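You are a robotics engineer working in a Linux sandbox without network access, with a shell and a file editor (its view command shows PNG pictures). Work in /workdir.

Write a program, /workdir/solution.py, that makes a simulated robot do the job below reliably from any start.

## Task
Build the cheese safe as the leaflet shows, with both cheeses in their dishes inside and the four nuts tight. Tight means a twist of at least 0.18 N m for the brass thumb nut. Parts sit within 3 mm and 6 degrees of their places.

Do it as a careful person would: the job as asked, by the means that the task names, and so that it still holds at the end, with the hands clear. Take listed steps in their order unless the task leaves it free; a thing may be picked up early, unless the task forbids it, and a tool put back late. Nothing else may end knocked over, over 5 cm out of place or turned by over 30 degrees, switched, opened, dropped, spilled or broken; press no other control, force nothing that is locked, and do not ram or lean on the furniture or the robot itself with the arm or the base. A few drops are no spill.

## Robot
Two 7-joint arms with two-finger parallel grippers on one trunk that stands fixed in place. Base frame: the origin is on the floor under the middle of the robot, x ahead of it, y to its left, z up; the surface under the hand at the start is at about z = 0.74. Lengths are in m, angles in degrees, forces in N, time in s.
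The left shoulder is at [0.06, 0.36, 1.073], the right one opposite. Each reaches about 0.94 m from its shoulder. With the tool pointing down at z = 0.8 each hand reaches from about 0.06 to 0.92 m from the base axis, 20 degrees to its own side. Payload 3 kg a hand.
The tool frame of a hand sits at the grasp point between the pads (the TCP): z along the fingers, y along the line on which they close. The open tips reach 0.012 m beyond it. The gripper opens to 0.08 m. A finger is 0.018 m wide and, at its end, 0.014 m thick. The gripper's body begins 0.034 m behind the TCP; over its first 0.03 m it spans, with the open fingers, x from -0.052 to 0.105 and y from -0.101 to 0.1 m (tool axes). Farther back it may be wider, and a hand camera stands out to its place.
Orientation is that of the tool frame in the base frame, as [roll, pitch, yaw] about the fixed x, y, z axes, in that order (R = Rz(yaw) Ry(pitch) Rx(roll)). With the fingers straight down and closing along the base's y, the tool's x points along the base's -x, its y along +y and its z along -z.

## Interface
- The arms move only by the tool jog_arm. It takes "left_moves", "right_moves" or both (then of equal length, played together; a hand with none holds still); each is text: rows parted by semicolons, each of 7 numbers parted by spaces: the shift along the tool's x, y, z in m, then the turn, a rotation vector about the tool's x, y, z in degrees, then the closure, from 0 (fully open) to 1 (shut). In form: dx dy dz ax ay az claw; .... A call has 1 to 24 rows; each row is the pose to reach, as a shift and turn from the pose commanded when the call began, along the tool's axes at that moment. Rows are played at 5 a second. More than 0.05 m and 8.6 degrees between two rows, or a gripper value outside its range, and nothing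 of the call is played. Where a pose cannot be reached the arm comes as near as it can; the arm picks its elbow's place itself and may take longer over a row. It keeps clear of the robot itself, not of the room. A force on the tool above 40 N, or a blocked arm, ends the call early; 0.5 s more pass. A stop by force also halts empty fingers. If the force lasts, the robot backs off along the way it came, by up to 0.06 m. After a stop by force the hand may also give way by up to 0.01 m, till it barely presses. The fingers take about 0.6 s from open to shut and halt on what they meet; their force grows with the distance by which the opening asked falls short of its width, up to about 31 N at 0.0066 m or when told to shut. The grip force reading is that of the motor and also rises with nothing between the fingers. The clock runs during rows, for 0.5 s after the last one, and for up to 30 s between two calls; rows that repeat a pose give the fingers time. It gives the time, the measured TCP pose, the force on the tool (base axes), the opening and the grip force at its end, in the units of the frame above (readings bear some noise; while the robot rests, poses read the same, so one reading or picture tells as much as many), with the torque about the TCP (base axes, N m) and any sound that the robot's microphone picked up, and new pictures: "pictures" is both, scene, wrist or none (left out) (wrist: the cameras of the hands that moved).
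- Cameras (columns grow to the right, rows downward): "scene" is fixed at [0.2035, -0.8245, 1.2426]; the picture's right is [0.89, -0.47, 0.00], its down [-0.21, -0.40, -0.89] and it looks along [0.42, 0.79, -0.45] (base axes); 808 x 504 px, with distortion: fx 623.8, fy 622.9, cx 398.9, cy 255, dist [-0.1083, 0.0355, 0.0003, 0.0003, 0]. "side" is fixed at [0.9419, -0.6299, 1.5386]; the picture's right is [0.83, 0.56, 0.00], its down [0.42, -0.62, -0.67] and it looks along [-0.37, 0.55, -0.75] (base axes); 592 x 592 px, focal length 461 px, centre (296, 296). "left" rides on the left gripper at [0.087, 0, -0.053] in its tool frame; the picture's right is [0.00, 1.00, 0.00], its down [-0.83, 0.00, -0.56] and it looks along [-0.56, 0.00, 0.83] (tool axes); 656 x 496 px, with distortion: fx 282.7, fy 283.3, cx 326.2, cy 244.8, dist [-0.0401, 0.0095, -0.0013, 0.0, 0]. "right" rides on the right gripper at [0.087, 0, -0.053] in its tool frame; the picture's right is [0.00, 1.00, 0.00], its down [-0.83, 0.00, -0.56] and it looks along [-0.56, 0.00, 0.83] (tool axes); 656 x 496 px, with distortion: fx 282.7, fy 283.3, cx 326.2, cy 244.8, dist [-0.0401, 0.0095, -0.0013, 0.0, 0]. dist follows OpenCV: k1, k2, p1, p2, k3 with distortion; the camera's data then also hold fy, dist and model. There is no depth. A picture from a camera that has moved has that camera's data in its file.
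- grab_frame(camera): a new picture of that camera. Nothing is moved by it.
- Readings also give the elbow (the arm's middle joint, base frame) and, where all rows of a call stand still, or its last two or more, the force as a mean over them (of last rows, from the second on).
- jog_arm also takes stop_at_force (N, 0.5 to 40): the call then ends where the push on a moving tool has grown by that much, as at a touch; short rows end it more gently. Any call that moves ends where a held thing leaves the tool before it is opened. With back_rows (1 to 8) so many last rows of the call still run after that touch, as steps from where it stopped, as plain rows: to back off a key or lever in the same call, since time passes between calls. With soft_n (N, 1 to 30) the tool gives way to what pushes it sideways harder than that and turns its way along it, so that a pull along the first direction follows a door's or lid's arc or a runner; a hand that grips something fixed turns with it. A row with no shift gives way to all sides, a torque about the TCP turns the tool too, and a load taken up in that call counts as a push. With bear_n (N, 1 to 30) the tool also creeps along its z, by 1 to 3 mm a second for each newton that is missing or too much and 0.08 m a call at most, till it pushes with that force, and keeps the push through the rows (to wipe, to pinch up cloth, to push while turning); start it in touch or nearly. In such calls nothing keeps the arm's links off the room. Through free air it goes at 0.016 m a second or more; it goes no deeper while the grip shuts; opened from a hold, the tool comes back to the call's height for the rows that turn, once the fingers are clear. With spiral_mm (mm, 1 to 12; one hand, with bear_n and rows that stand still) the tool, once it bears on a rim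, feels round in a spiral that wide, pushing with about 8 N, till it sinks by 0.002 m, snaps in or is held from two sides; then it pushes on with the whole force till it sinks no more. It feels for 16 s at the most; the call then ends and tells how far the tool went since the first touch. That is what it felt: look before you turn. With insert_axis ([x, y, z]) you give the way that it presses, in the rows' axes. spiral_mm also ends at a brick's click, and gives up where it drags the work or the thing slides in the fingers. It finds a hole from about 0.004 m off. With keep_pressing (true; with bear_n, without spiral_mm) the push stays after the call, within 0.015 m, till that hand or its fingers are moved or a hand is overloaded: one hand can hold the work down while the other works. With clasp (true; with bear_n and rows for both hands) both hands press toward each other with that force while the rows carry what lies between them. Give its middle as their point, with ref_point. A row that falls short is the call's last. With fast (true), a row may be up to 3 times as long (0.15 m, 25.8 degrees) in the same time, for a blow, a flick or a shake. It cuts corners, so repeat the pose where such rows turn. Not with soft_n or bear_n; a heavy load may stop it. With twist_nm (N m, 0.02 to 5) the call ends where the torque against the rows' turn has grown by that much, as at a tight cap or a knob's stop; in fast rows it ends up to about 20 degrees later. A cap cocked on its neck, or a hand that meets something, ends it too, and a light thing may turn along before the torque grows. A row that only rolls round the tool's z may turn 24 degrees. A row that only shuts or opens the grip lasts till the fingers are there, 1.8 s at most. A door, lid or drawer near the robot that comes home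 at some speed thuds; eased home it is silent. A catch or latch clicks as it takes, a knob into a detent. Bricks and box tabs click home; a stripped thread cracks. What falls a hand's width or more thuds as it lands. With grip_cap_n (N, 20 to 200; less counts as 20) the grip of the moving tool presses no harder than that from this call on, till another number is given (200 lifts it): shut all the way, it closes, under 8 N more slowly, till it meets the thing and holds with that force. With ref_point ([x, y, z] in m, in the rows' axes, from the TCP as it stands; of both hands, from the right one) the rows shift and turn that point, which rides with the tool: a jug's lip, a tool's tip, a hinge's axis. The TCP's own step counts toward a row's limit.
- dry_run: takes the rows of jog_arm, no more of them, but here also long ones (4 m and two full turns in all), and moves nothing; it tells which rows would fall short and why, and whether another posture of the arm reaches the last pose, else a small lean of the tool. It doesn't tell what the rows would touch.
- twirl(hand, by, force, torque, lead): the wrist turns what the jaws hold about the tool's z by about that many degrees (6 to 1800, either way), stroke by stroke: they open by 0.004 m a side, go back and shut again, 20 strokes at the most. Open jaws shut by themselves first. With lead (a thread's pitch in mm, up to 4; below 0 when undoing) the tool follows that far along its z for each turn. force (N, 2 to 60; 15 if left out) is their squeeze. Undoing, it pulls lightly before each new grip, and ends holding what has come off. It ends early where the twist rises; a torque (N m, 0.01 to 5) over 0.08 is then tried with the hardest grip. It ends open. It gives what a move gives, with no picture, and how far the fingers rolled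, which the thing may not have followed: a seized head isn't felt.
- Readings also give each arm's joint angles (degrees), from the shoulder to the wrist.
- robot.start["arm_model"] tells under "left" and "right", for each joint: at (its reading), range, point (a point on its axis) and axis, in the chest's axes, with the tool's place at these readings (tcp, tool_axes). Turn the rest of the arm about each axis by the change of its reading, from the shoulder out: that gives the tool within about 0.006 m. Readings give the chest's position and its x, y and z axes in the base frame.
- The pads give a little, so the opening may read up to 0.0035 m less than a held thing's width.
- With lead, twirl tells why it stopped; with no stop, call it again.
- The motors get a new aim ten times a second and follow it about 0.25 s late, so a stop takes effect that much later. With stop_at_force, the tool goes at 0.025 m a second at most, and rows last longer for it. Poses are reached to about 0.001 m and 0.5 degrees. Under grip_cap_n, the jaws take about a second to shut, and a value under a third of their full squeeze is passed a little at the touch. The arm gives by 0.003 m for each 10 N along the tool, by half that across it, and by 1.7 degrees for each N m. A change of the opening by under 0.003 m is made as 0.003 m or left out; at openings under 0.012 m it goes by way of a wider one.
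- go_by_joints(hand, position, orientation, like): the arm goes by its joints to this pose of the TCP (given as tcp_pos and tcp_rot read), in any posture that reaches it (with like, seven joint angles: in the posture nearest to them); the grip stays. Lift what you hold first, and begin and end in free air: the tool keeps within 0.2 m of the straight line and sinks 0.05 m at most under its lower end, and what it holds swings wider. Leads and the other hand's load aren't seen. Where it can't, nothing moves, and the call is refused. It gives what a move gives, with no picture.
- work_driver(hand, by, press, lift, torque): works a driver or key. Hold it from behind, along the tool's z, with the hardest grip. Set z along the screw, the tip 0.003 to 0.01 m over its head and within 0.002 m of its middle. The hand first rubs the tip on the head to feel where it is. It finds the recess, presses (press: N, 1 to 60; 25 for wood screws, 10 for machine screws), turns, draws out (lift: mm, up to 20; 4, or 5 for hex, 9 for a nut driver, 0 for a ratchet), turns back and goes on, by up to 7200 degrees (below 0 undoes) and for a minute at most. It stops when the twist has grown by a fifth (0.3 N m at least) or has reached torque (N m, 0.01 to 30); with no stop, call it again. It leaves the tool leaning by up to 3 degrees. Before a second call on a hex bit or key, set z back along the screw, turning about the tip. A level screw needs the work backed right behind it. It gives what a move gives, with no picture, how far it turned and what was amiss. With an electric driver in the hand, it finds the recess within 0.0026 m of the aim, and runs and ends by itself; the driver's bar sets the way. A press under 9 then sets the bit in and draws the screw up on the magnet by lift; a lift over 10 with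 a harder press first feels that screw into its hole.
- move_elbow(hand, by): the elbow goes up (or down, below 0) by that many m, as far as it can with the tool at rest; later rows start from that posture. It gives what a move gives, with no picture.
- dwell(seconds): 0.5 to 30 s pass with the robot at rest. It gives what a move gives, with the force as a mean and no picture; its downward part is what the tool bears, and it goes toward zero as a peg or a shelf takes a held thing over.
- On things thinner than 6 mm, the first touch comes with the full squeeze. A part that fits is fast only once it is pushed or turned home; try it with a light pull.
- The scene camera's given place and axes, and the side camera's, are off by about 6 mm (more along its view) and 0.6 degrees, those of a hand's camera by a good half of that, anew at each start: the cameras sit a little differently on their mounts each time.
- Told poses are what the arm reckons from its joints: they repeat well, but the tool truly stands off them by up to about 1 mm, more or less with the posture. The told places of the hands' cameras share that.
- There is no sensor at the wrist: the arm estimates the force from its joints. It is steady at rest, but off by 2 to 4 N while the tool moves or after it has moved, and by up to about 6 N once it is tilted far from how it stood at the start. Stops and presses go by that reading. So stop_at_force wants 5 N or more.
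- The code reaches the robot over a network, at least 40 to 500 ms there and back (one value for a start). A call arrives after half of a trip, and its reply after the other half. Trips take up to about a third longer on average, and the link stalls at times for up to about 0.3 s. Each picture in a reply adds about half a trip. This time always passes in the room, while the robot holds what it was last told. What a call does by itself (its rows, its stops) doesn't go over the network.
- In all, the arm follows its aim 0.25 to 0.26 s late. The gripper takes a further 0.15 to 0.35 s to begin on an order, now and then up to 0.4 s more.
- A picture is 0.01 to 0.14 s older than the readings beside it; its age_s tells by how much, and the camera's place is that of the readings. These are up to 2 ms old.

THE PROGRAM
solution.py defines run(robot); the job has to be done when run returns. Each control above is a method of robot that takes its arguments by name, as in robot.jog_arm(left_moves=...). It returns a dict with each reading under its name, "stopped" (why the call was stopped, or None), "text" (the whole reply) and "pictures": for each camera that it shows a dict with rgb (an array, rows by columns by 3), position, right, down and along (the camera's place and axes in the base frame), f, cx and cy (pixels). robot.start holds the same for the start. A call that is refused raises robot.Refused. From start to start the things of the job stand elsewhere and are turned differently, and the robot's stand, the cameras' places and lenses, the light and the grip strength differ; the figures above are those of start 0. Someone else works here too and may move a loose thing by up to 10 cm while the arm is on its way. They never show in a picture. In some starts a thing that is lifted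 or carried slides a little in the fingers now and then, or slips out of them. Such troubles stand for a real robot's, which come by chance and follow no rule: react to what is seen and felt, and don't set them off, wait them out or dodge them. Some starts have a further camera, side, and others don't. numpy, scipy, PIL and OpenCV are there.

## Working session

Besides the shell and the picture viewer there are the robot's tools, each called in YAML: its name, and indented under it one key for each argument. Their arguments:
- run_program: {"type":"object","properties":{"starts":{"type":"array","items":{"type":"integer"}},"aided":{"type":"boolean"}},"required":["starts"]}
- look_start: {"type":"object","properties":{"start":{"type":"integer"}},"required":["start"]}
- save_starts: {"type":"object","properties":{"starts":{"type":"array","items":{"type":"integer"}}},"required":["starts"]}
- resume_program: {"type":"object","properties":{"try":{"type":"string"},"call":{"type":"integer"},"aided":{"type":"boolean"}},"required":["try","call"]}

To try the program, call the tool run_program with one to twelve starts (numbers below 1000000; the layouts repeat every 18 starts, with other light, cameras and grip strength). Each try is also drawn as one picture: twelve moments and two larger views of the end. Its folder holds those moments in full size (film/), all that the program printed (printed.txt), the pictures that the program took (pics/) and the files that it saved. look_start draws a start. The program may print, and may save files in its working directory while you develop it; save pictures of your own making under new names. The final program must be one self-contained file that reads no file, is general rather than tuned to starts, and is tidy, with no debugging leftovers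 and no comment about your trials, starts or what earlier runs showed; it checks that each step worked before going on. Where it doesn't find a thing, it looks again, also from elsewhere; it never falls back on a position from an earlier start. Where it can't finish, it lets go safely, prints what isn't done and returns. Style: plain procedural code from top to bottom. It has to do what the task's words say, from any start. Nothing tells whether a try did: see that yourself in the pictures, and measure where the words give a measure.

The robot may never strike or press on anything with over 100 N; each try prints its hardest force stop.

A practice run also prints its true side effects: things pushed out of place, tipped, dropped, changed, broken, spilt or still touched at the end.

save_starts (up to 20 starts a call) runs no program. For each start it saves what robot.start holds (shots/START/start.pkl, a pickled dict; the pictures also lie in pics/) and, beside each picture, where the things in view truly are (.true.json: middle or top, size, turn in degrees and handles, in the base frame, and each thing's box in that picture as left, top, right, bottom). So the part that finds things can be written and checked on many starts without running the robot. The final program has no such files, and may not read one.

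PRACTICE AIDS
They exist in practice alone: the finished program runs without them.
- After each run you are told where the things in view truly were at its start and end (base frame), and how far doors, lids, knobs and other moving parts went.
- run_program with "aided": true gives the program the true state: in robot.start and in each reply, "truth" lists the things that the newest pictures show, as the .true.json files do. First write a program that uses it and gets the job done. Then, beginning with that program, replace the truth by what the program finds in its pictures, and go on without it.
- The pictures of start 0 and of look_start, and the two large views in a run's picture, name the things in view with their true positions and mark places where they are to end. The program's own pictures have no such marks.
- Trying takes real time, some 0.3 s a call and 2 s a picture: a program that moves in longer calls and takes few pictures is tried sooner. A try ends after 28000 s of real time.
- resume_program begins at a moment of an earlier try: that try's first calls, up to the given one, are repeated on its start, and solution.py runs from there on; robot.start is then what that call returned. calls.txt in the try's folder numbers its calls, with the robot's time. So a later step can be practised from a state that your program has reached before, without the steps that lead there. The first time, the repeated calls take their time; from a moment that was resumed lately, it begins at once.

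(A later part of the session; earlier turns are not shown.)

```bash
cd /workdir; grep -E 'STRAIGHTEN|in_hand |true seat|insert' runs/018_start10/log.txt | grep -v 'fit ' | cut -c1-130 | head -48; tail -5 runs/018_start3/track.txt | cut -c1-190; grep -E '^26[3-7] ' runs/018_start10/track.txt | cut -c1-190
```

```text
[39] STRAIGHTEN left [ -2.  24.  43.  94. -17.  70.  40.] [35. 18. -2. 94.  1. 68. 29.]
[49]   in_hand cheese err [-1.  -0.4  0.1] slid [ 1.5  0.3 -0. ] tilt 0 fitted 0.1
[51]   insert cheese True [ 0.2  0.4 -0.3] [ 0.3 -0.6  1.8]
[55]   true seat err cheese [0.2 0.9 0. ] yaw 9 tilt 0 base err [0.6 0.1]
[57] STRAIGHTEN right [ -5.  24.  42.  92. -17.  70. -45.] [ 29.  19.   1.  93.  -0.  68. -56.]
[66]   in_hand cheese err [-0.7 -0.2  0.4] slid [-0.2  0.1 -0.5] tilt 0 fitted 0.4
[68]   insert cheese True [-0.4  0.2 -0.2] [-0.6  0.4  3.2]
[72]   true seat err cheese [-0.2  0.1  0. ] yaw -17 tilt 0 base err [0.4 0.4]
[82]   in_hand post err [-1.1 -0.1  0.9] slid [ 0.5 -0.   0.8] tilt 0 fitted 0.7
[85]   insert post True [0.1 0.3 0.7] [1.1 2.9 1.6]
[89]   true seat err post [-0.1 -0.5  0. ] yaw -0 tilt 0 base err [ 0.4 -0.9]
[100]   in_hand post err [-1.3  0.4  0.4] slid [ 0.3 -0.2  0.8] tilt 1 fitted 0.7
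[103]   insert post True [ 0.   0.1 -0.7] [-1.2  0.4 -0.2]
[107]   true seat err post [0.4 0.3 0. ] yaw 1 tilt 0 base err [-0.1 -0.2]
[118]   in_hand post err [-1.5 -0.2  1.4] slid [ 0.4  0.5 -0.2] tilt 1 fitted 0.7
[121]   insert post True [ 0.7 -1.2  0.3] [-1.5  0.3  1.5]
[125]   true seat err post [ 0.3 -0.3  0. ] yaw -0 tilt 0 base err [-0.1 -0.8]
[137]   in_hand post err [-0.9 -0.1  0.2] slid [ 0.5 -0.1  0.6] tilt 0 fitted 0.1
[140]   insert post True [-0.2  0.1  0.7] [-0.8  0.   2.5]
[144]   true seat err post [0.5 0.2 0. ] yaw 1 tilt 0 base err [ 0.4 -0.5]
[153]   in_hand board err [-0.4  0.1  1.2] slid [ 0.8 -0.1 -0.6] tilt 0 fitted 0.1
[157]   insert board True [-0.3 -0.3  0.1] [-1.6  0.   0.8]
[161]   true seat err board [-0.2 -1.5 -0.5] yaw -0 tilt 0 base err [ 0.2 -0.9]
[170]   in_hand panel err [-0.6 -0.2  1.6] slid [0.5 0.2 0.3] tilt 0 fitted 0.2
[174]   insert panel True [-0.1 -0.7 -0.7] [0.3 0.5 0.5]
[178]   true seat err panel [-0.8 -0.7 -0.5] yaw -0 tilt 0 base err [-0.2 -0.5]
[187]   in_hand panel err [-0.7 -0.4  1.3] slid [-0.4  0.2  0.6] tilt 0 fitted 0.5
[191]   insert panel True [-0.2 -0.1 -0.4] [-0.5  0.1 -0.2]
[195]   true seat err panel [ 0.6  0.2 -0.5] yaw -0 tilt 0 base err [ 0.6 -0.4]
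[197] STRAIGHTEN left [ 69.  24. -42.  93.  16.  70.  20.] [36. 19. -2. 93.  1. 68. 30.]
[206]   in_hand panel err [0.3 0.  1.1] slid [-0.7 -0.3  0.8] tilt 0 fitted 0.5
[210]   insert panel True [-0.1  0.2  0. ] [-0.8 -0.6  1.9]
[214]   true seat err panel [ 0.4 -0.2 -0.5] yaw -0 tilt 0 base err [0.6 0. ]
[226]   in_hand roof err [-1.1 -0.5  0.7] slid [ 0.2  0.4 -0.4] tilt 0 fitted 0.1
[228]   insert roof True [0.4 0.4 0.2] [-0.2  0.7  3.6]
[232]   true seat err roof [1. 0. 0.] yaw -0 tilt 0 base err [0.6 0.2]
[241]   in_hand nut err [-0.2 -0.2 -0.2] slid [-0.1  0.1  0.1] tilt 0 fitted 0.3
[243]   insert nut True [ 0.2  0.1 -1.2] [ 0.3 -1.3  2.2]
[247]   true seat err nut [ 0.4  0.3 -1. ] yaw -11 tilt 0 base err [0.5 0.6]
[256]   in_hand nut err [-0.5 -0.1 -0.1] slid [0.  0.1 0.6] tilt 0 fitted 0.1
[258]   insert nut True [-0.1 -0.2 -0.6] [-0.4 -0.6  1.8]
[262]   true seat err nut [-0.2  0.4 -1. ] yaw 38 tilt 0 base err [0.3 0.7]
285 set_fingers l t=561.8 p [857.4  15.4 756.8] rot [179.9 -35.    0. ] w 26.1 F [ 1.2 -0.3  0.9] elbow [ 360  238 1034] q [  20   82   10   41  -44   29 -128]
286 move l t=563.2 p [858.1  15.8 786.7] rot [-180.  -35.    0.] w 26.1 F [ 0.7 -0.5 -2.5] elbow [ 364  241 1068] q [  19   76   10   47  -44   29 -127]
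287 move l t=564.1 p [857.5  15.5 807.4] rot [-179.8  -34.9    0.3] w 26.1 F [-0.2 -0.7 -1.4] elbow [ 364  242 1087] q [  19   73   10   50  -44   30 -127]
288 move l t=568.1 p [ 501.5 -143.5 1019.3] rot [-179.9  -35.1   86.6] w 26.1 F [2.6 1.2 0. ] elbow [ 229  126 1226] q [ 52  48   7  54 -26 107 -37]
290 move l t=569.2 p [ 500.3 -143.1 1018.7] rot [-180.   -35.1   86.6] w 26.1 F [ 2.7  0.8 -0.6] elbow [ 229  127 1227] q [ 52  47   7  55 -26 107 -37]
263 move r t=594.2 p [ 899.5 -173.6  805.9] rot [ 179.8   27.7 -164.9] w 79.6 F [-0.7  0.2  1.6] elbow [ 378 -294 1104] q [11 70  2 55  0 27 -4]
265 move r t=596.2 p [ 899.3 -174.8  784.9] rot [ 179.4   28.  -165.6] w 51.6 F [ 1.  -0.8  1.8] elbow [ 380 -294 1087] q [11 73  2 53  0 26 -3]
266 set_fingers r t=597.8 p [ 899.5 -175.   785.4] rot [ 179.4   28.1 -165.6] w 51.6 F [ 1.  -0.7  2. ] elbow [ 380 -294 1087] q [11 73  2 53  0 26 -3]
267 move r t=599.4 p [ 899.7 -174.8  815.1] rot [ 179.4   28.1 -165.6] w 51.6 F [-0.2 -0.2  0.7] elbow [ 378 -295 1112] q [11 68  2 57  0 26 -3]
```

```bash
cd /workdir && ls runs/018_start10/film; python3 -c "
import cv2,glob
f=sorted(glob.glob('runs/018_start10/film/*.png'))
import numpy as np
cv2.imwrite('dev/v.png',np.hstack([cv2.imread(x) for x in f[9:11]]))"
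```

```text
00_0s.png
01_28s.png
02_86s.png
03_111s.png
04_143s.png
05_182s.png
06_234s.png
07_291s.png
08_361s.png
09_452s.png
10_565s.png
11_676s.png
```

View /workdir/dev/v.png

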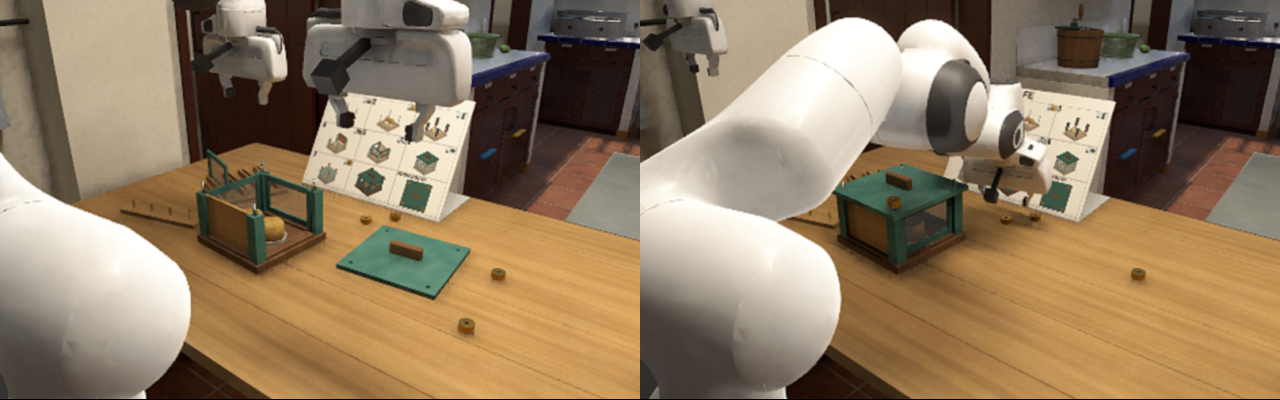

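```bash
cd /workdir && wc -l src/*.py dev/tail.py && cat dev/build.sh
```

```text
  146 src/a_head.py
  176 src/b_motion.py
  216 src/c_vision.py
  114 src/d_shapes.py
  193 src/e_search.py
  117 src/f_survey.py
  181 src/g_plan.py
  368 src/h_handle.py
   36 src/z_run.py
  111 dev/tail.py
 1658 total
#!/bin/bash
# build.sh            -> clean solution.py
# build.sh dev [checkpoint.pkl] [extra.py] -> with dev tail
cd /workdir; cat src/*.py > solution.py
if [ "$1" = dev ]; then cat dev/tail.py >> solution.py; shift
 for a in "$@"; do case $a in
  *.pkl) python3 -c "import sys,base64,zlib;print('RESUME=%r'%base64.b64encode(zlib.compress(open('$a','rb').read())).decode())" >> solution.py;;
  *.py) cat $a >> solution.py;; esac; done
fi
python3 -m py_compile solution.py && wc -l solution.py
```

```bash
cd /workdir && cat src/a_head.py src/b_motion.py
```

```text
"""Builds the cheese safe: cheeses, corner posts, back board, gauze panels, roof and thumb nuts."""
import itertools

import cv2
import numpy as np
from scipy import ndimage
from scipy.spatial.transform import Rotation

HANDS = ("left", "right")
SIDE = {"left": 1, "right": -1}
OTHER = {"left": "right", "right": "left"}
UP = np.array([0.0, 0.0, 1.0])

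# Sizes of the kit (m). Heights of the safe count from the table.
TABLE = 0.74
PLATE_HALF, PLATE_EDGE, PLATE_TOP, SILL_TOP = 0.1, 0.0203, 0.022, 0.028
DISH_RADIUS, DISH_FLOOR, DISH_RIM = 0.033, 0.024, 0.03
ROD_OFFSET, ROD_RADIUS, ROD_TOP = 0.082, 0.003, 0.147
CORNERS = ROD_OFFSET * np.array([(1, 1, 0), (-1, 1, 0), (-1, -1, 0), (1, -1, 0)])
POST_HALF, POST_LENGTH, POST_PITCH = 0.012, 0.1, 0.058
PANEL_HALF, PANEL_THICK, PANEL_HEIGHT, PANEL_PITCH = 0.074, 0.006, 0.093, 0.048
HOLDER_FLOOR = 0.012
ROOF_HALF, ROOF_THICK, ROOF_HOLE, ROOF_TOP = 0.103, 0.01, 0.0043, 0.132
HANDLE_HALF, HANDLE_THICK, HANDLE_HEIGHT = 0.035, 0.016, 0.026
CHEESE_RADIUS, CHEESE_HEIGHT = 0.0272, 0.038
CHEESE_PROFILE = np.array([(0, 0), (0.0238, -0.0002), (0.0271, -0.005), (0.0271, -0.0338), (0.0246, -0.0378), (0, -0.038)])
LEAFLET_HALF, LEAFLET_HEIGHT, LEAFLET_LEAN = 0.21, 0.3, 30
NUT_RADIUS, NUT_HOLE, NUT_HEIGHT, NUT_KNURL = 0.0132, 0.0033, 0.016, 0.011
NUT_THREAD, NUT_PITCH = 0.007, 0.001

# The arm.
UPPER_ARM, FOREARM, WRIST_OFFSET, WRIST_TO_TCP = 0.3266, 0.3928, 0.088, 0.207
OPEN = 0.08
TRAVEL_HEIGHT = TABLE + 0.28

# How the colour changes from outside an outline to inside it (red, green, blue).
GREEN = (-0.7, 0.7, 0.0)
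NOT_GREEN = (0.7, -0.7, 0.0)
WHITE = (0.0, 0.0, 1.0)
GREY = (-0.7, 0.0, 0.7)
LIGHT = (0.58, 0.58, 0.58)
DARK = (-0.58, -0.58, -0.58)
ANY = (0.0, 0.0, 0.0)
# Pictures are balanced so that the table top has this colour.
WOOD = np.array([1.0, 0.74, 0.46])

# What the program knows: the robot, its last reply, the hands' state and the things found.
now = {}


# ---------------------------------------------------------------- poses (4 x 4 matrices) and boxes

def pose_of(position, yaw=0.0):
    pose = np.eye(4)
    pose[:3, :3] = Rotation.from_euler("z", yaw, degrees=True).as_matrix()
    pose[:3, 3] = position
    return pose


def nudge(step):
    """The pose made of a shift (m) and a rotation vector (radians)."""
    pose = np.eye(4)
    pose[:3, :3] = Rotation.from_rotvec(step[3:]).as_matrix()
    pose[:3, 3] = step[:3]
    return pose


def inverse(pose):
    return np.linalg.inv(pose)


def apply(pose, points):
    return np.asarray(points, float) @ pose[:3, :3].T + pose[:3, 3]


def shifted(pose, shift):
    return pose_of(shift) @ pose


def yaw_of(pose):
    return np.degrees(np.arctan2(pose[1, 0], pose[0, 0]))


def heading(pose):
    """The yaw of the tool, as tool_pose counts it."""
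    return np.degrees(np.arctan2(-pose[0, 1], pose[1, 1]))


def lean_of(pose):
    return np.degrees(np.arccos(min(1.0, abs(pose[2, 2]))))


def gap(a, b):
    """The level distance between two poses."""
    return np.linalg.norm(a[:2, 3] - b[:2, 3])


def wrap(angle, period=360.0):
    return (angle + period / 2) % period - period / 2


def unit(vectors):
    return vectors / np.maximum(np.linalg.norm(vectors, axis=-1, keepdims=True), 1e-12)


def tool_pose(position, yaw, tilt=0.0, lean=0.0):
    """Fingers down. At yaw 0 the camera is on the robot's side and a tilt points the fingers ahead."""
    turn = Rotation.from_euler("ZYX", [yaw, -tilt, lean], degrees=True).as_matrix()
    pose = pose_of(position)
    pose[:3, :3] = turn @ np.diag([-1.0, 1.0, -1.0])
    return pose


def box(pose, low, high):
    low, high = np.array(low, float), np.array(high, float)
    return pose @ pose_of((low + high) / 2), (high - low) / 2


def box_distance(solid, points):
    outside = np.abs(apply(inverse(solid[0]), points)) - solid[1]
    return np.linalg.norm(np.maximum(outside, 0), axis=-1) + np.minimum(outside.max(axis=-1), 0)


def floor_distance(solids, points):
    """The level distance from points to the nearest of some upright boxes."""
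    distance = np.full(points.shape[:-1], 9.0)
    for frame, half in solids:
        if lean_of(frame) < 10:
            distance = np.minimum(distance, box_distance((frame, half + UP), points))
    return distance


def hidden(eye, points, solids, margin):
    """Which points lie behind one of the boxes, these grown by the margin."""
    blocked = np.zeros(points.shape[:-1], bool)
    for frame, half in solids:
        back = inverse(frame)
        start = apply(back, eye)
        rays = apply(back, points) - start
        rays[np.abs(rays) < 1e-9] = 1e-9
        first, second = (-half - margin - start) / rays, (half + margin - start) / rays
        enter, leave = np.minimum(first, second).max(axis=-1), np.maximum(first, second).min(axis=-1)
        blocked |= (enter < leave) & (enter < 1) & (leave > 0)
    return blocked


# ---------------------------------------------------------------- moving the arms

def tool(hand):
    pose = pose_of(now["reply"][hand + "_tcp_pos"])
    pose[:3, :3] = Rotation.from_euler("xyz", now["reply"][hand + "_tcp_rot"], degrees=True).as_matrix()
    return pose


def width(hand):
    return now["reply"][hand + "_gripper_width"]


def force(hand):
    return np.array(now["reply"][hand + "_ft_force"])


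def bearing(hand, position):
    """The direction in which a point lies from the shoulder."""
    way = position[:2] - now["shoulder"][hand][:2]
    return np.degrees(np.arctan2(way[1], way[0]))


def wrist_turn(hand, pose):
    """How far the last joint is from the middle of its range at this pose."""
    return wrap(heading(pose) - bearing(hand, pose[:3, 3]) + 45 * SIDE[hand])


def line_to(hand, start, goal, stride, turn):
    """Poses along a straight line. The wrist turns the way that its range allows."""
    swing = (wrist_turn(hand, goal) - wrist_turn(hand, start)
             + wrap(bearing(hand, goal[:3, 3]) - bearing(hand, start[:3, 3])))
    rest = Rotation.from_matrix(start[:3, :3].T @ pose_of((0, 0, 0), -swing)[:3, :3] @ goal[:3, :3]).as_rotvec()
    shift = goal[:3, 3] - start[:3, 3]
    count = int(np.ceil(max(np.linalg.norm(shift) / stride, np.hypot(swing, np.degrees(np.linalg.norm(rest))) / turn,
                            1e-6)))
    poses = []
    for share in np.arange(1, count + 1) / count:
        pose = pose_of(start[:3, 3] + share * shift, share * swing)
        pose[:3, :3] = pose[:3, :3] @ start[:3, :3] @ Rotation.from_rotvec(share * rest).as_matrix()
        poses.append(pose)
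    return poses


def rows_text(hand, start, poses):
    rows = []
    for pose in poses:
        step = inverse(start) @ pose
        turn = Rotation.from_matrix(step[:3, :3]).as_rotvec(degrees=True)
        rows.append(" ".join("%.5f" % value for value in (*step[:3, 3], *turn, 1 - now["opening"][hand] / OPEN)))
    return ";".join(rows)


def play(paths, **options):
    """Plays a list of poses for each hand given. Returns False if the robot stopped early."""
    count = max(len(path) for path in paths.values())
    paths = {hand: path + path[-1:] * (count - len(path)) for hand, path in paths.items()}
    starts = {hand: tool(hand) for hand in paths}
    for first in range(0, count, 20):
        rows = {hand + "_moves": rows_text(hand, starts[hand], path[first:first + 20]) for hand, path in paths.items()}
        now["reply"] = now["robot"].jog_arm(**rows, **options)
        if now["reply"]["stopped"]:
            return False
        starts = {hand: path[min(first + 20, count) - 1] for hand, path in paths.items()}
    return True


def move(hand, *goals, stride=0.045, settle=0, **options):
    """Goes through the goals in straight lines."""
    path = [tool(hand)]
    for goal in goals:
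        path += line_to(hand, path[-1], goal, stride, 8.0)
    return play({hand: path[1:] + path[-1:] * settle}, **options)


def move_both(goals, settle=0):
    paths = {hand: line_to(hand, tool(hand), goal, 0.045, 8.0) for hand, goal in goals.items()}
    return play({hand: path + path[-1:] * settle for hand, path in paths.items()})


def set_fingers(hand, opening, **options):
    now["opening"][hand] = opening
    return play({hand: [tool(hand)] * 3}, **options)


def raised(pose, height):
    return shifted(pose, (0, 0, max(0.0, height - pose[2, 3])))


def rest_pose(hand):
    return tool_pose((0.44, 0.4 * SIDE[hand], TABLE + 0.37), 0)


def arm_joints(hand, pose):
    """Wrist and elbow for a pose of the tool, and by how much the arm could stretch further."""
    shoulder, axis = now["shoulder"][hand], pose[:3, 2]
    flange = pose[:3, 3] - WRIST_TO_TCP * axis
    inward = unit((shoulder - flange) - (shoulder - flange) @ axis * axis)
    wrist = flange + WRIST_OFFSET * inward
    span = np.linalg.norm(wrist - shoulder)
    along = (wrist - shoulder) / span
    run = (UPPER_ARM ** 2 - FOREARM ** 2 + span ** 2) / (2 * span)
    elbow = shoulder + run * along + np.sqrt(max(0.0, UPPER_ARM ** 2 - run ** 2)) * unit(UP - along[2] * along)
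    return wrist, elbow, UPPER_ARM + FOREARM - span


def spare_reach(hand, pose):
    return arm_joints(hand, pose)[2]


def within_reach(hand, pose, spare=0.01):
    """The pose, drawn toward the shoulder if need be."""
    for _ in range(4):
        lack = max(0.0, spare - spare_reach(hand, pose))
        pose = shifted(pose, lack * unit((now["shoulder"][hand] - pose[:3, 3]) * (1, 1, 0)))
    return pose


def arm_balls(hand, pose, opening):
    """Fingers, hand, camera, wrist and forearm as balls: their middles and their radii."""
    balls = [(0, sign * (opening / 2 + out), z, radius) for sign in (1, -1)
             for out, z, radius in ((0.007, 0.002, 0.009), (0.011, -0.012, 0.011), (0.015, -0.026, 0.013))]
    balls += [(0, y, z, 0.024) for y in np.linspace(-0.08, 0.08, 9) for z in (-0.058, -0.09)]
    balls += [(-0.034, 0, -0.056, 0.022), (0.091, 0, -0.067, 0.024), (0.055, 0, -0.09, 0.02), (0, 0, -0.135, 0.05),
              (0, 0, -0.185, 0.07), (0, 0, -0.24, 0.065)]
    balls = np.array(balls)
    wrist, elbow, _ = arm_joints(hand, pose)
    aside = unit(np.cross(wrist - now["shoulder"][hand], UP))
    arm = [wrist + share * (elbow - wrist) + out * aside for share in (0, 0.2, 0.4, 0.7) for out in (0, 0.07)]
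    return np.vstack([apply(pose, balls[:, :3]), arm]), np.r_[balls[:, 3], [0.06] * len(arm)]


def clearances(hand, poses, openings, solids):
    """How far each of the arm's balls is from the table and the boxes, at each pose."""
    middles, radii = (np.array(values) for values in zip(*map(arm_balls, [hand] * len(poses), poses, openings)))
    return np.min([middles[..., 2] - TABLE] + [box_distance(solid, middles) for solid in solids], 0) - radii


def straighten(hand):
    """Brings an elbow that has wandered aside back up, with the hand high over the table."""
    if abs(now["reply"][hand + "_joint angles"][2]) < 40:
        return
    move(hand, within_reach(hand, raised(tool(hand), TRAVEL_HEIGHT + 0.05)))
    position, side = tool(hand)[:3, 3], SIDE[hand]
    posture = [-side * bearing(hand, position), 0, 0, 120, 0, 55, side * wrist_turn(hand, tool(hand)) - 45]
    try:
        now["reply"] = now["robot"].go_by_joints(hand=hand, position=position.tolist(), like=np.array(posture).tolist(),
                                                 orientation=now["reply"][hand + "_tcp_rot"])
    except now["robot"].Refused:
        now["reply"] = now["robot"].move_elbow(hand=hand, by=0.2)


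def go_over(hand, goal, load=None):
    """Goes to the goal over everything on the table. The load is points, in the tool's frame, of what it carries."""
    if load is None:
        straighten(hand)
    for height in TRAVEL_HEIGHT + 0.03 * np.arange(5):
        ends = [within_reach(hand, raised(pose, height)) for pose in (tool(hand), goal)]
        path = line_to(hand, *ends, 0.03, 8.0)
        carried = np.array([apply(pose, [(0, 0, 0)] if load is None else load) for pose in path])
        if (clearances(hand, path, [OPEN] * len(path), now["fixtures"]).min() > 0.02
                and all(box_distance(solid, carried).min() > 0.03 for solid in now["fixtures"])):
            break
    return move(hand, *ends, goal, settle=1)


def rest(hand):
    if gap(tool(hand), rest_pose(hand)) > 0.02:
        go_over(hand, rest_pose(hand))


def travel(hand, goal, load=None):
    """Sends the other arm to its resting place, then goes to the goal."""
    rest(OTHER[hand])
    return go_over(hand, goal, load)
```

```bash
cd /workdir && cat src/g_plan.py src/z_run.py
```

```text
# ---------------------------------------------------------------- choosing how to hold a part

# For each kind: how far under its top the TCP goes, the turn after which the part looks the same, and how far it
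# has to go straight up to come free.
GRIP_DEPTH = {"cheese": 0.014, "post": 0.005, "panel": 0.008, "board": 0.008, "roof": -0.017, "nut": 0.001}
SYMMETRY = {"cheese": 15, "post": 360, "panel": 180, "board": 180, "roof": 180, "nut": 15}
LIFT = {"cheese": 0.05, "post": 0.13, "panel": 0.11, "board": 0.11, "roof": 0.05, "nut": 0.05}
FLAT = ("panel", "board")
TILTS = (0, 12, -12, 21, -21, 28, -28, 35, -35, 42, -42)
# The slots of the rack have this much play.
LEANS = (0, 3, -3, 6, -6, 9, -9)
HOPELESS = 20


def grips(kind):
    """The ways to hold a part, each with the tool's pose in the part's frame and the width between the pads."""
    if kind in ("cheese", "nut"):
        widths = {yaw: 2 * HALVES[kind][0] for yaw in range(0, 360, 15)}
    elif kind == "post":
        widths = {yaw: 2 * POST_HALF for yaw in range(0, 360, 90)}
    elif kind == "roof":
        widths = {0: HANDLE_THICK, 180: HANDLE_THICK, 90: 2 * HANDLE_HALF, 270: 2 * HANDLE_HALF}
    else:
        widths = {0: PANEL_THICK, 180: PANEL_THICK}
    ways = []
    for yaw, tilt, offset in itertools.product(widths, TILTS, (0, -0.03, -0.055) if kind in FLAT else (0,)):
        height = 0.002 * (tilt != 0) - GRIP_DEPTH[kind]
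        ways.append({"yaw": yaw, "tilt": tilt, "offset": offset, "width": widths[yaw],
                     "opening": min(OPEN, widths[yaw] + (0.016 if kind == "post" else 0.025)),
                     "cost": (0.5 + abs(tilt) / 20) * (tilt != 0) + 30 * abs(offset) + 1.0 * (widths[yaw] > 0.06),
                     "pose": pose_of((0, 0, 0), yaw) @ tool_pose((offset, 0, height), 0, tilt)})
    return ways


def pose_costs(hand, poses, openings, solids, lift):
    """How awkward each pose is; infinite where the arm can't be there and lift from there, or would touch something."""
    clear = clearances(hand, poses, openings, solids)
    spare = np.array([min(spare_reach(hand, pose), spare_reach(hand, shifted(pose, lift * UP))) for pose in poses])
    turn = np.abs([wrist_turn(hand, pose) for pose in poses])
    costs = (np.clip(1 - clear / 0.025, 0, 1) ** 2).sum(1) + (turn / 120) ** 4 + np.clip(1 - spare / 0.03, 0, 1) ** 2
    across = np.array([max(0.0, -pose[1, 3] * SIDE[hand]) for pose in poses])
    return np.where((clear.min(1) > 0.002) & (spare > 0.005) & (turn < 150) & (across < 0.22), costs + 4 * across, np.inf)


def grips_at(hand, kind, poses, solids):
    """The grips that the hand can use on a part at any of the poses: cost, pose, grip."""
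    pairs = list(itertools.product(poses, grips(kind)))
    costs = pose_costs(hand, [pose @ grip["pose"] for pose, grip in pairs], [grip["opening"] for _, grip in pairs],
                       solids, LIFT[kind])
    return [(cost + grip["cost"] + (lean_of(pose) / 3) ** 2, pose, grip)
            for cost, (pose, grip) in zip(costs, pairs) if np.isfinite(cost)]


def best_grips(hand, kind, poses, solids):
    """The cheapest of these for each distinct way to hold the part."""
    ways = sorted(grips_at(hand, kind, poses, solids), key=lambda way: -way[0])
    return {(way[2]["yaw"] % SYMMETRY[kind], way[2]["tilt"], way[2]["offset"]): way for way in ways}


def plan_for(part, targets):
    """The best hand and grip to carry the part to one of the targets, or None."""
    kind, plans = part["kind"], []
    solids = obstacles(part)
    leaning = [part["pose"] @ nudge(np.radians([0, 0, 0, lean, 0, 0])) for lean in (LEANS if kind in FLAT else (0,))]
    for hand in HANDS:
        picks = best_grips(hand, kind, leaning, solids)
        puts = best_grips(hand, kind, targets, solids) if picks and targets else {}
        for key in picks.keys() & puts.keys():
            (pick_cost, pose, grip), (put_cost, target, turned) = picks[key], puts[key]
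            plans.append({"cost": pick_cost + put_cost, "hand": hand, "grip": grip, "held": inverse(grip["pose"]),
                          "pick": inverse(part["pose"]) @ pose @ grip["pose"],
                          "target": target @ pose_of((0, 0, 0), turned["yaw"] - grip["yaw"])})
    return min(plans, key=lambda plan: plan["cost"], default=None)


def seats(kind):
    """Where the parts of a kind belong, in the base's frame."""
    quarters = [pose_of((0, 0, 0), 90 * quarter) for quarter in range(4)]
    if kind == "cheese":
        return [pose_of((sign * DISH_RADIUS, 0, DISH_FLOOR + CHEESE_HEIGHT)) for sign in (1, -1)]
    if kind == "post":
        return [turn @ pose_of((-ROD_OFFSET, -ROD_OFFSET, PLATE_TOP + POST_LENGTH)) for turn in quarters]
    if kind == "roof":
        return [pose_of((0, 0, ROOF_TOP))]
    if kind == "nut":
        return [pose_of(corner + (ROOF_TOP + NUT_HEIGHT + NUT_THREAD) * UP) for corner in CORNERS]
    return [turn @ pose_of((0, ROD_OFFSET, SILL_TOP + PANEL_HEIGHT)) for turn in quarters[::2 if kind == "board" else 1]]


def free_seats(kind):
    taken = [part["pose"] for part in parts(done=True) if HALVES[part["kind"]] == HALVES[kind]]
    return [now["base"] @ seat for seat in seats(kind) if all(gap(now["base"] @ seat, pose) > 0.02 for pose in taken)]


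# ---------------------------------------------------------------- choosing places on the table

def footprint(half):
    """Points that cover a square."""
    steps = np.linspace(-half, half, 2 * int(half / 0.02) + 3)
    return np.array([(x, y, 0) for x, y in itertools.product(steps, steps)])


def swept(shift):
    """The boxes that the base fills as it slides by this much."""
    shares = np.linspace(0, 1, int(np.linalg.norm(shift) / 0.02) + 2)
    return [body("safe", shifted(now["base"], share * shift))[0] for share in shares]


def in_the_way(shift):
    """The parts on the table that the base would brush as it slides by this much."""
    path, brushed = swept(shift), []
    for part in parts("cheese", False) + parts("roof", False) + parts("nut", False):
        points = apply(part["pose"], footprint(HALVES[part["kind"]][0]))
        if floor_distance(path, points).min() < min(0.008, floor_distance(path[:1], points).min() - 0.001):
            brushed.append(part)
    return brushed


def ways_to_take(part):
    """The costs of taking the part once the racks are empty, with the middles and radii of the arm's balls."""
    ways = []
    for hand in HANDS:
        for cost, pose, grip in grips_at(hand, part["kind"], [part["pose"]], now["fixtures"]):
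            ways.append((cost, *arm_balls(hand, pose @ grip["pose"], grip["opening"])))
    return [np.array(values) for values in zip(*ways)]


def trouble_beside(base, ways):
    """The least cost among these ways that the finished safe leaves open."""
    if not ways:
        return HOPELESS
    costs, middles, radii = ways
    clear = (box_distance(body("safe", base)[0], middles) - radii).min(1)
    return min(HOPELESS, np.where(clear > 0.008, costs, np.inf).min())


def best_shift():
    """How to slide the base so that both hands reach its rods and the parts around it, at the least trouble."""
    plate = apply(now["base"], footprint(PLATE_HALF))
    least = min(0.015, floor_distance(now["fixtures"], plate).min() - 0.001)
    late = [(part, ways_to_take(part)) for part in parts("roof", False) + parts("nut", False)]
    best_cost, best = np.inf, np.zeros(3)
    for shift in 0.02 * np.array(list(itertools.product(range(-15, 6), range(-15, 16), [0]))):
        base = shifted(now["base"], shift)
        rods = apply(base, CORNERS)
        spans = np.array([np.linalg.norm((rods - now["shoulder"][hand])[:, :2], axis=1) for hand in HANDS])
        room = min([0.14] + [box_distance(solid, rods + 0.2 * UP).min() for solid in now["fixtures"]])
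        cost = (8 * np.linalg.norm(shift) + 1.5 * shift.any() + 100 * max(0.0, spans.max() - 0.765)
                + 100 * max(0.0, 0.36 - spans.min()) + 200 * (0.14 - room))
        path = plate + np.linspace(0, 1, 16)[:, None, None] * shift
        if cost > best_cost or shift.any() and (floor_distance(now["fixtures"], path).min() < least
                                                or margin_at(path[-1]).min() < 0.03):
            continue
        brushed = in_the_way(shift)
        cost += sum(10 if part["kind"] == "roof" else 2 for part in brushed)
        cost += sum(0.5 if any(part is other for other in brushed) else 0.5 * trouble_beside(base, ways)
                    for part, ways in late)
        if cost < best_cost:
            best_cost, best = cost, shift
    return best


def free_spots(part, keep_clear=()):
    """Some places on the table, near the part, from which it will be easy to take."""
    kind = part["kind"]
    size = np.hypot(*HALVES[kind])
    grid = grid_over(WORKSPACE)[::10, ::10].reshape(-1, 3)
    solids = obstacles(part) + body("safe", now["base"]) + list(keep_clear)
    tall = [(frame, half) for frame, half in solids if frame[2, 3] + half[2] > TABLE + 0.05]
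    spans = np.min([np.linalg.norm((grid - now["shoulder"][hand])[:, :2], axis=1) for hand in HANDS], 0)
    costs = (np.linalg.norm((grid - part["pose"][:3, 3])[:, :2], axis=1) + 5 * np.maximum(0, np.abs(spans - 0.54) - 0.16)
             + 5 * np.maximum(0, 0.11 - floor_distance(tall, grid)) + 5 * np.maximum(0, 0.1 - margin_at(grid)))
    costs[(floor_distance(solids, grid) < size + 0.035) | (margin_at(grid) < size + 0.02)] = np.inf
    spots = []
    while len(spots) < 3 and np.isfinite(costs.min()):
        spot = grid[np.argmin(costs)]
        spots.append(pose_of(spot + HEIGHTS[kind] * UP, yaw_of(part["pose"])))
        costs[np.linalg.norm(grid - spot, axis=1) < 0.06] = np.inf
    return spots


# ---------------------------------------------------------------- the job

STEPS = {"cheese": "cheeses", "post": "corner posts", "board": "back board", "panel": "gauze panels", "roof": "roof",
         "nut": "thumb nuts"}


def begin(robot):
    start = robot.start
    now.update(robot=robot, reply=start, opening={hand: OPEN for hand in HANDS}, parts=[], fixtures=[])
    now["balance"] = {hand: np.ones(3, np.float32) for hand in HANDS}
    now["shoulder"] = {hand: np.add(start["arm_model"][hand]["point"][0], start["chest position"]) for hand in HANDS}
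    now["mount"] = {hand: inverse(tool(hand)) @ camera_pose(start["pictures"][hand]) for hand in HANDS}


def build():
    """Follows the leaflet's steps. Returns what is left undone."""
    for kind in STEPS:
        for part in parts(kind, False):
            if not fit_part(part):
                return [name for kind, name in STEPS.items() if parts(kind, False)]
            if kind == "nut":
                tighten(part)
    loose = [nut for nut in parts("nut") if not any(tighten(nut) for _ in range(3))]
    return ["tightening %d of the thumb nuts" % len(loose)] if loose else []


def run(robot):
    begin(robot)
    if survey(robot.start):
        arrange()
        undone = build()
    else:
        undone = list(STEPS.values())
    for hand in HANDS:
        rest(hand)
    print("Not done: " + ", ".join(undone) if undone else "The cheese safe is built.")
```

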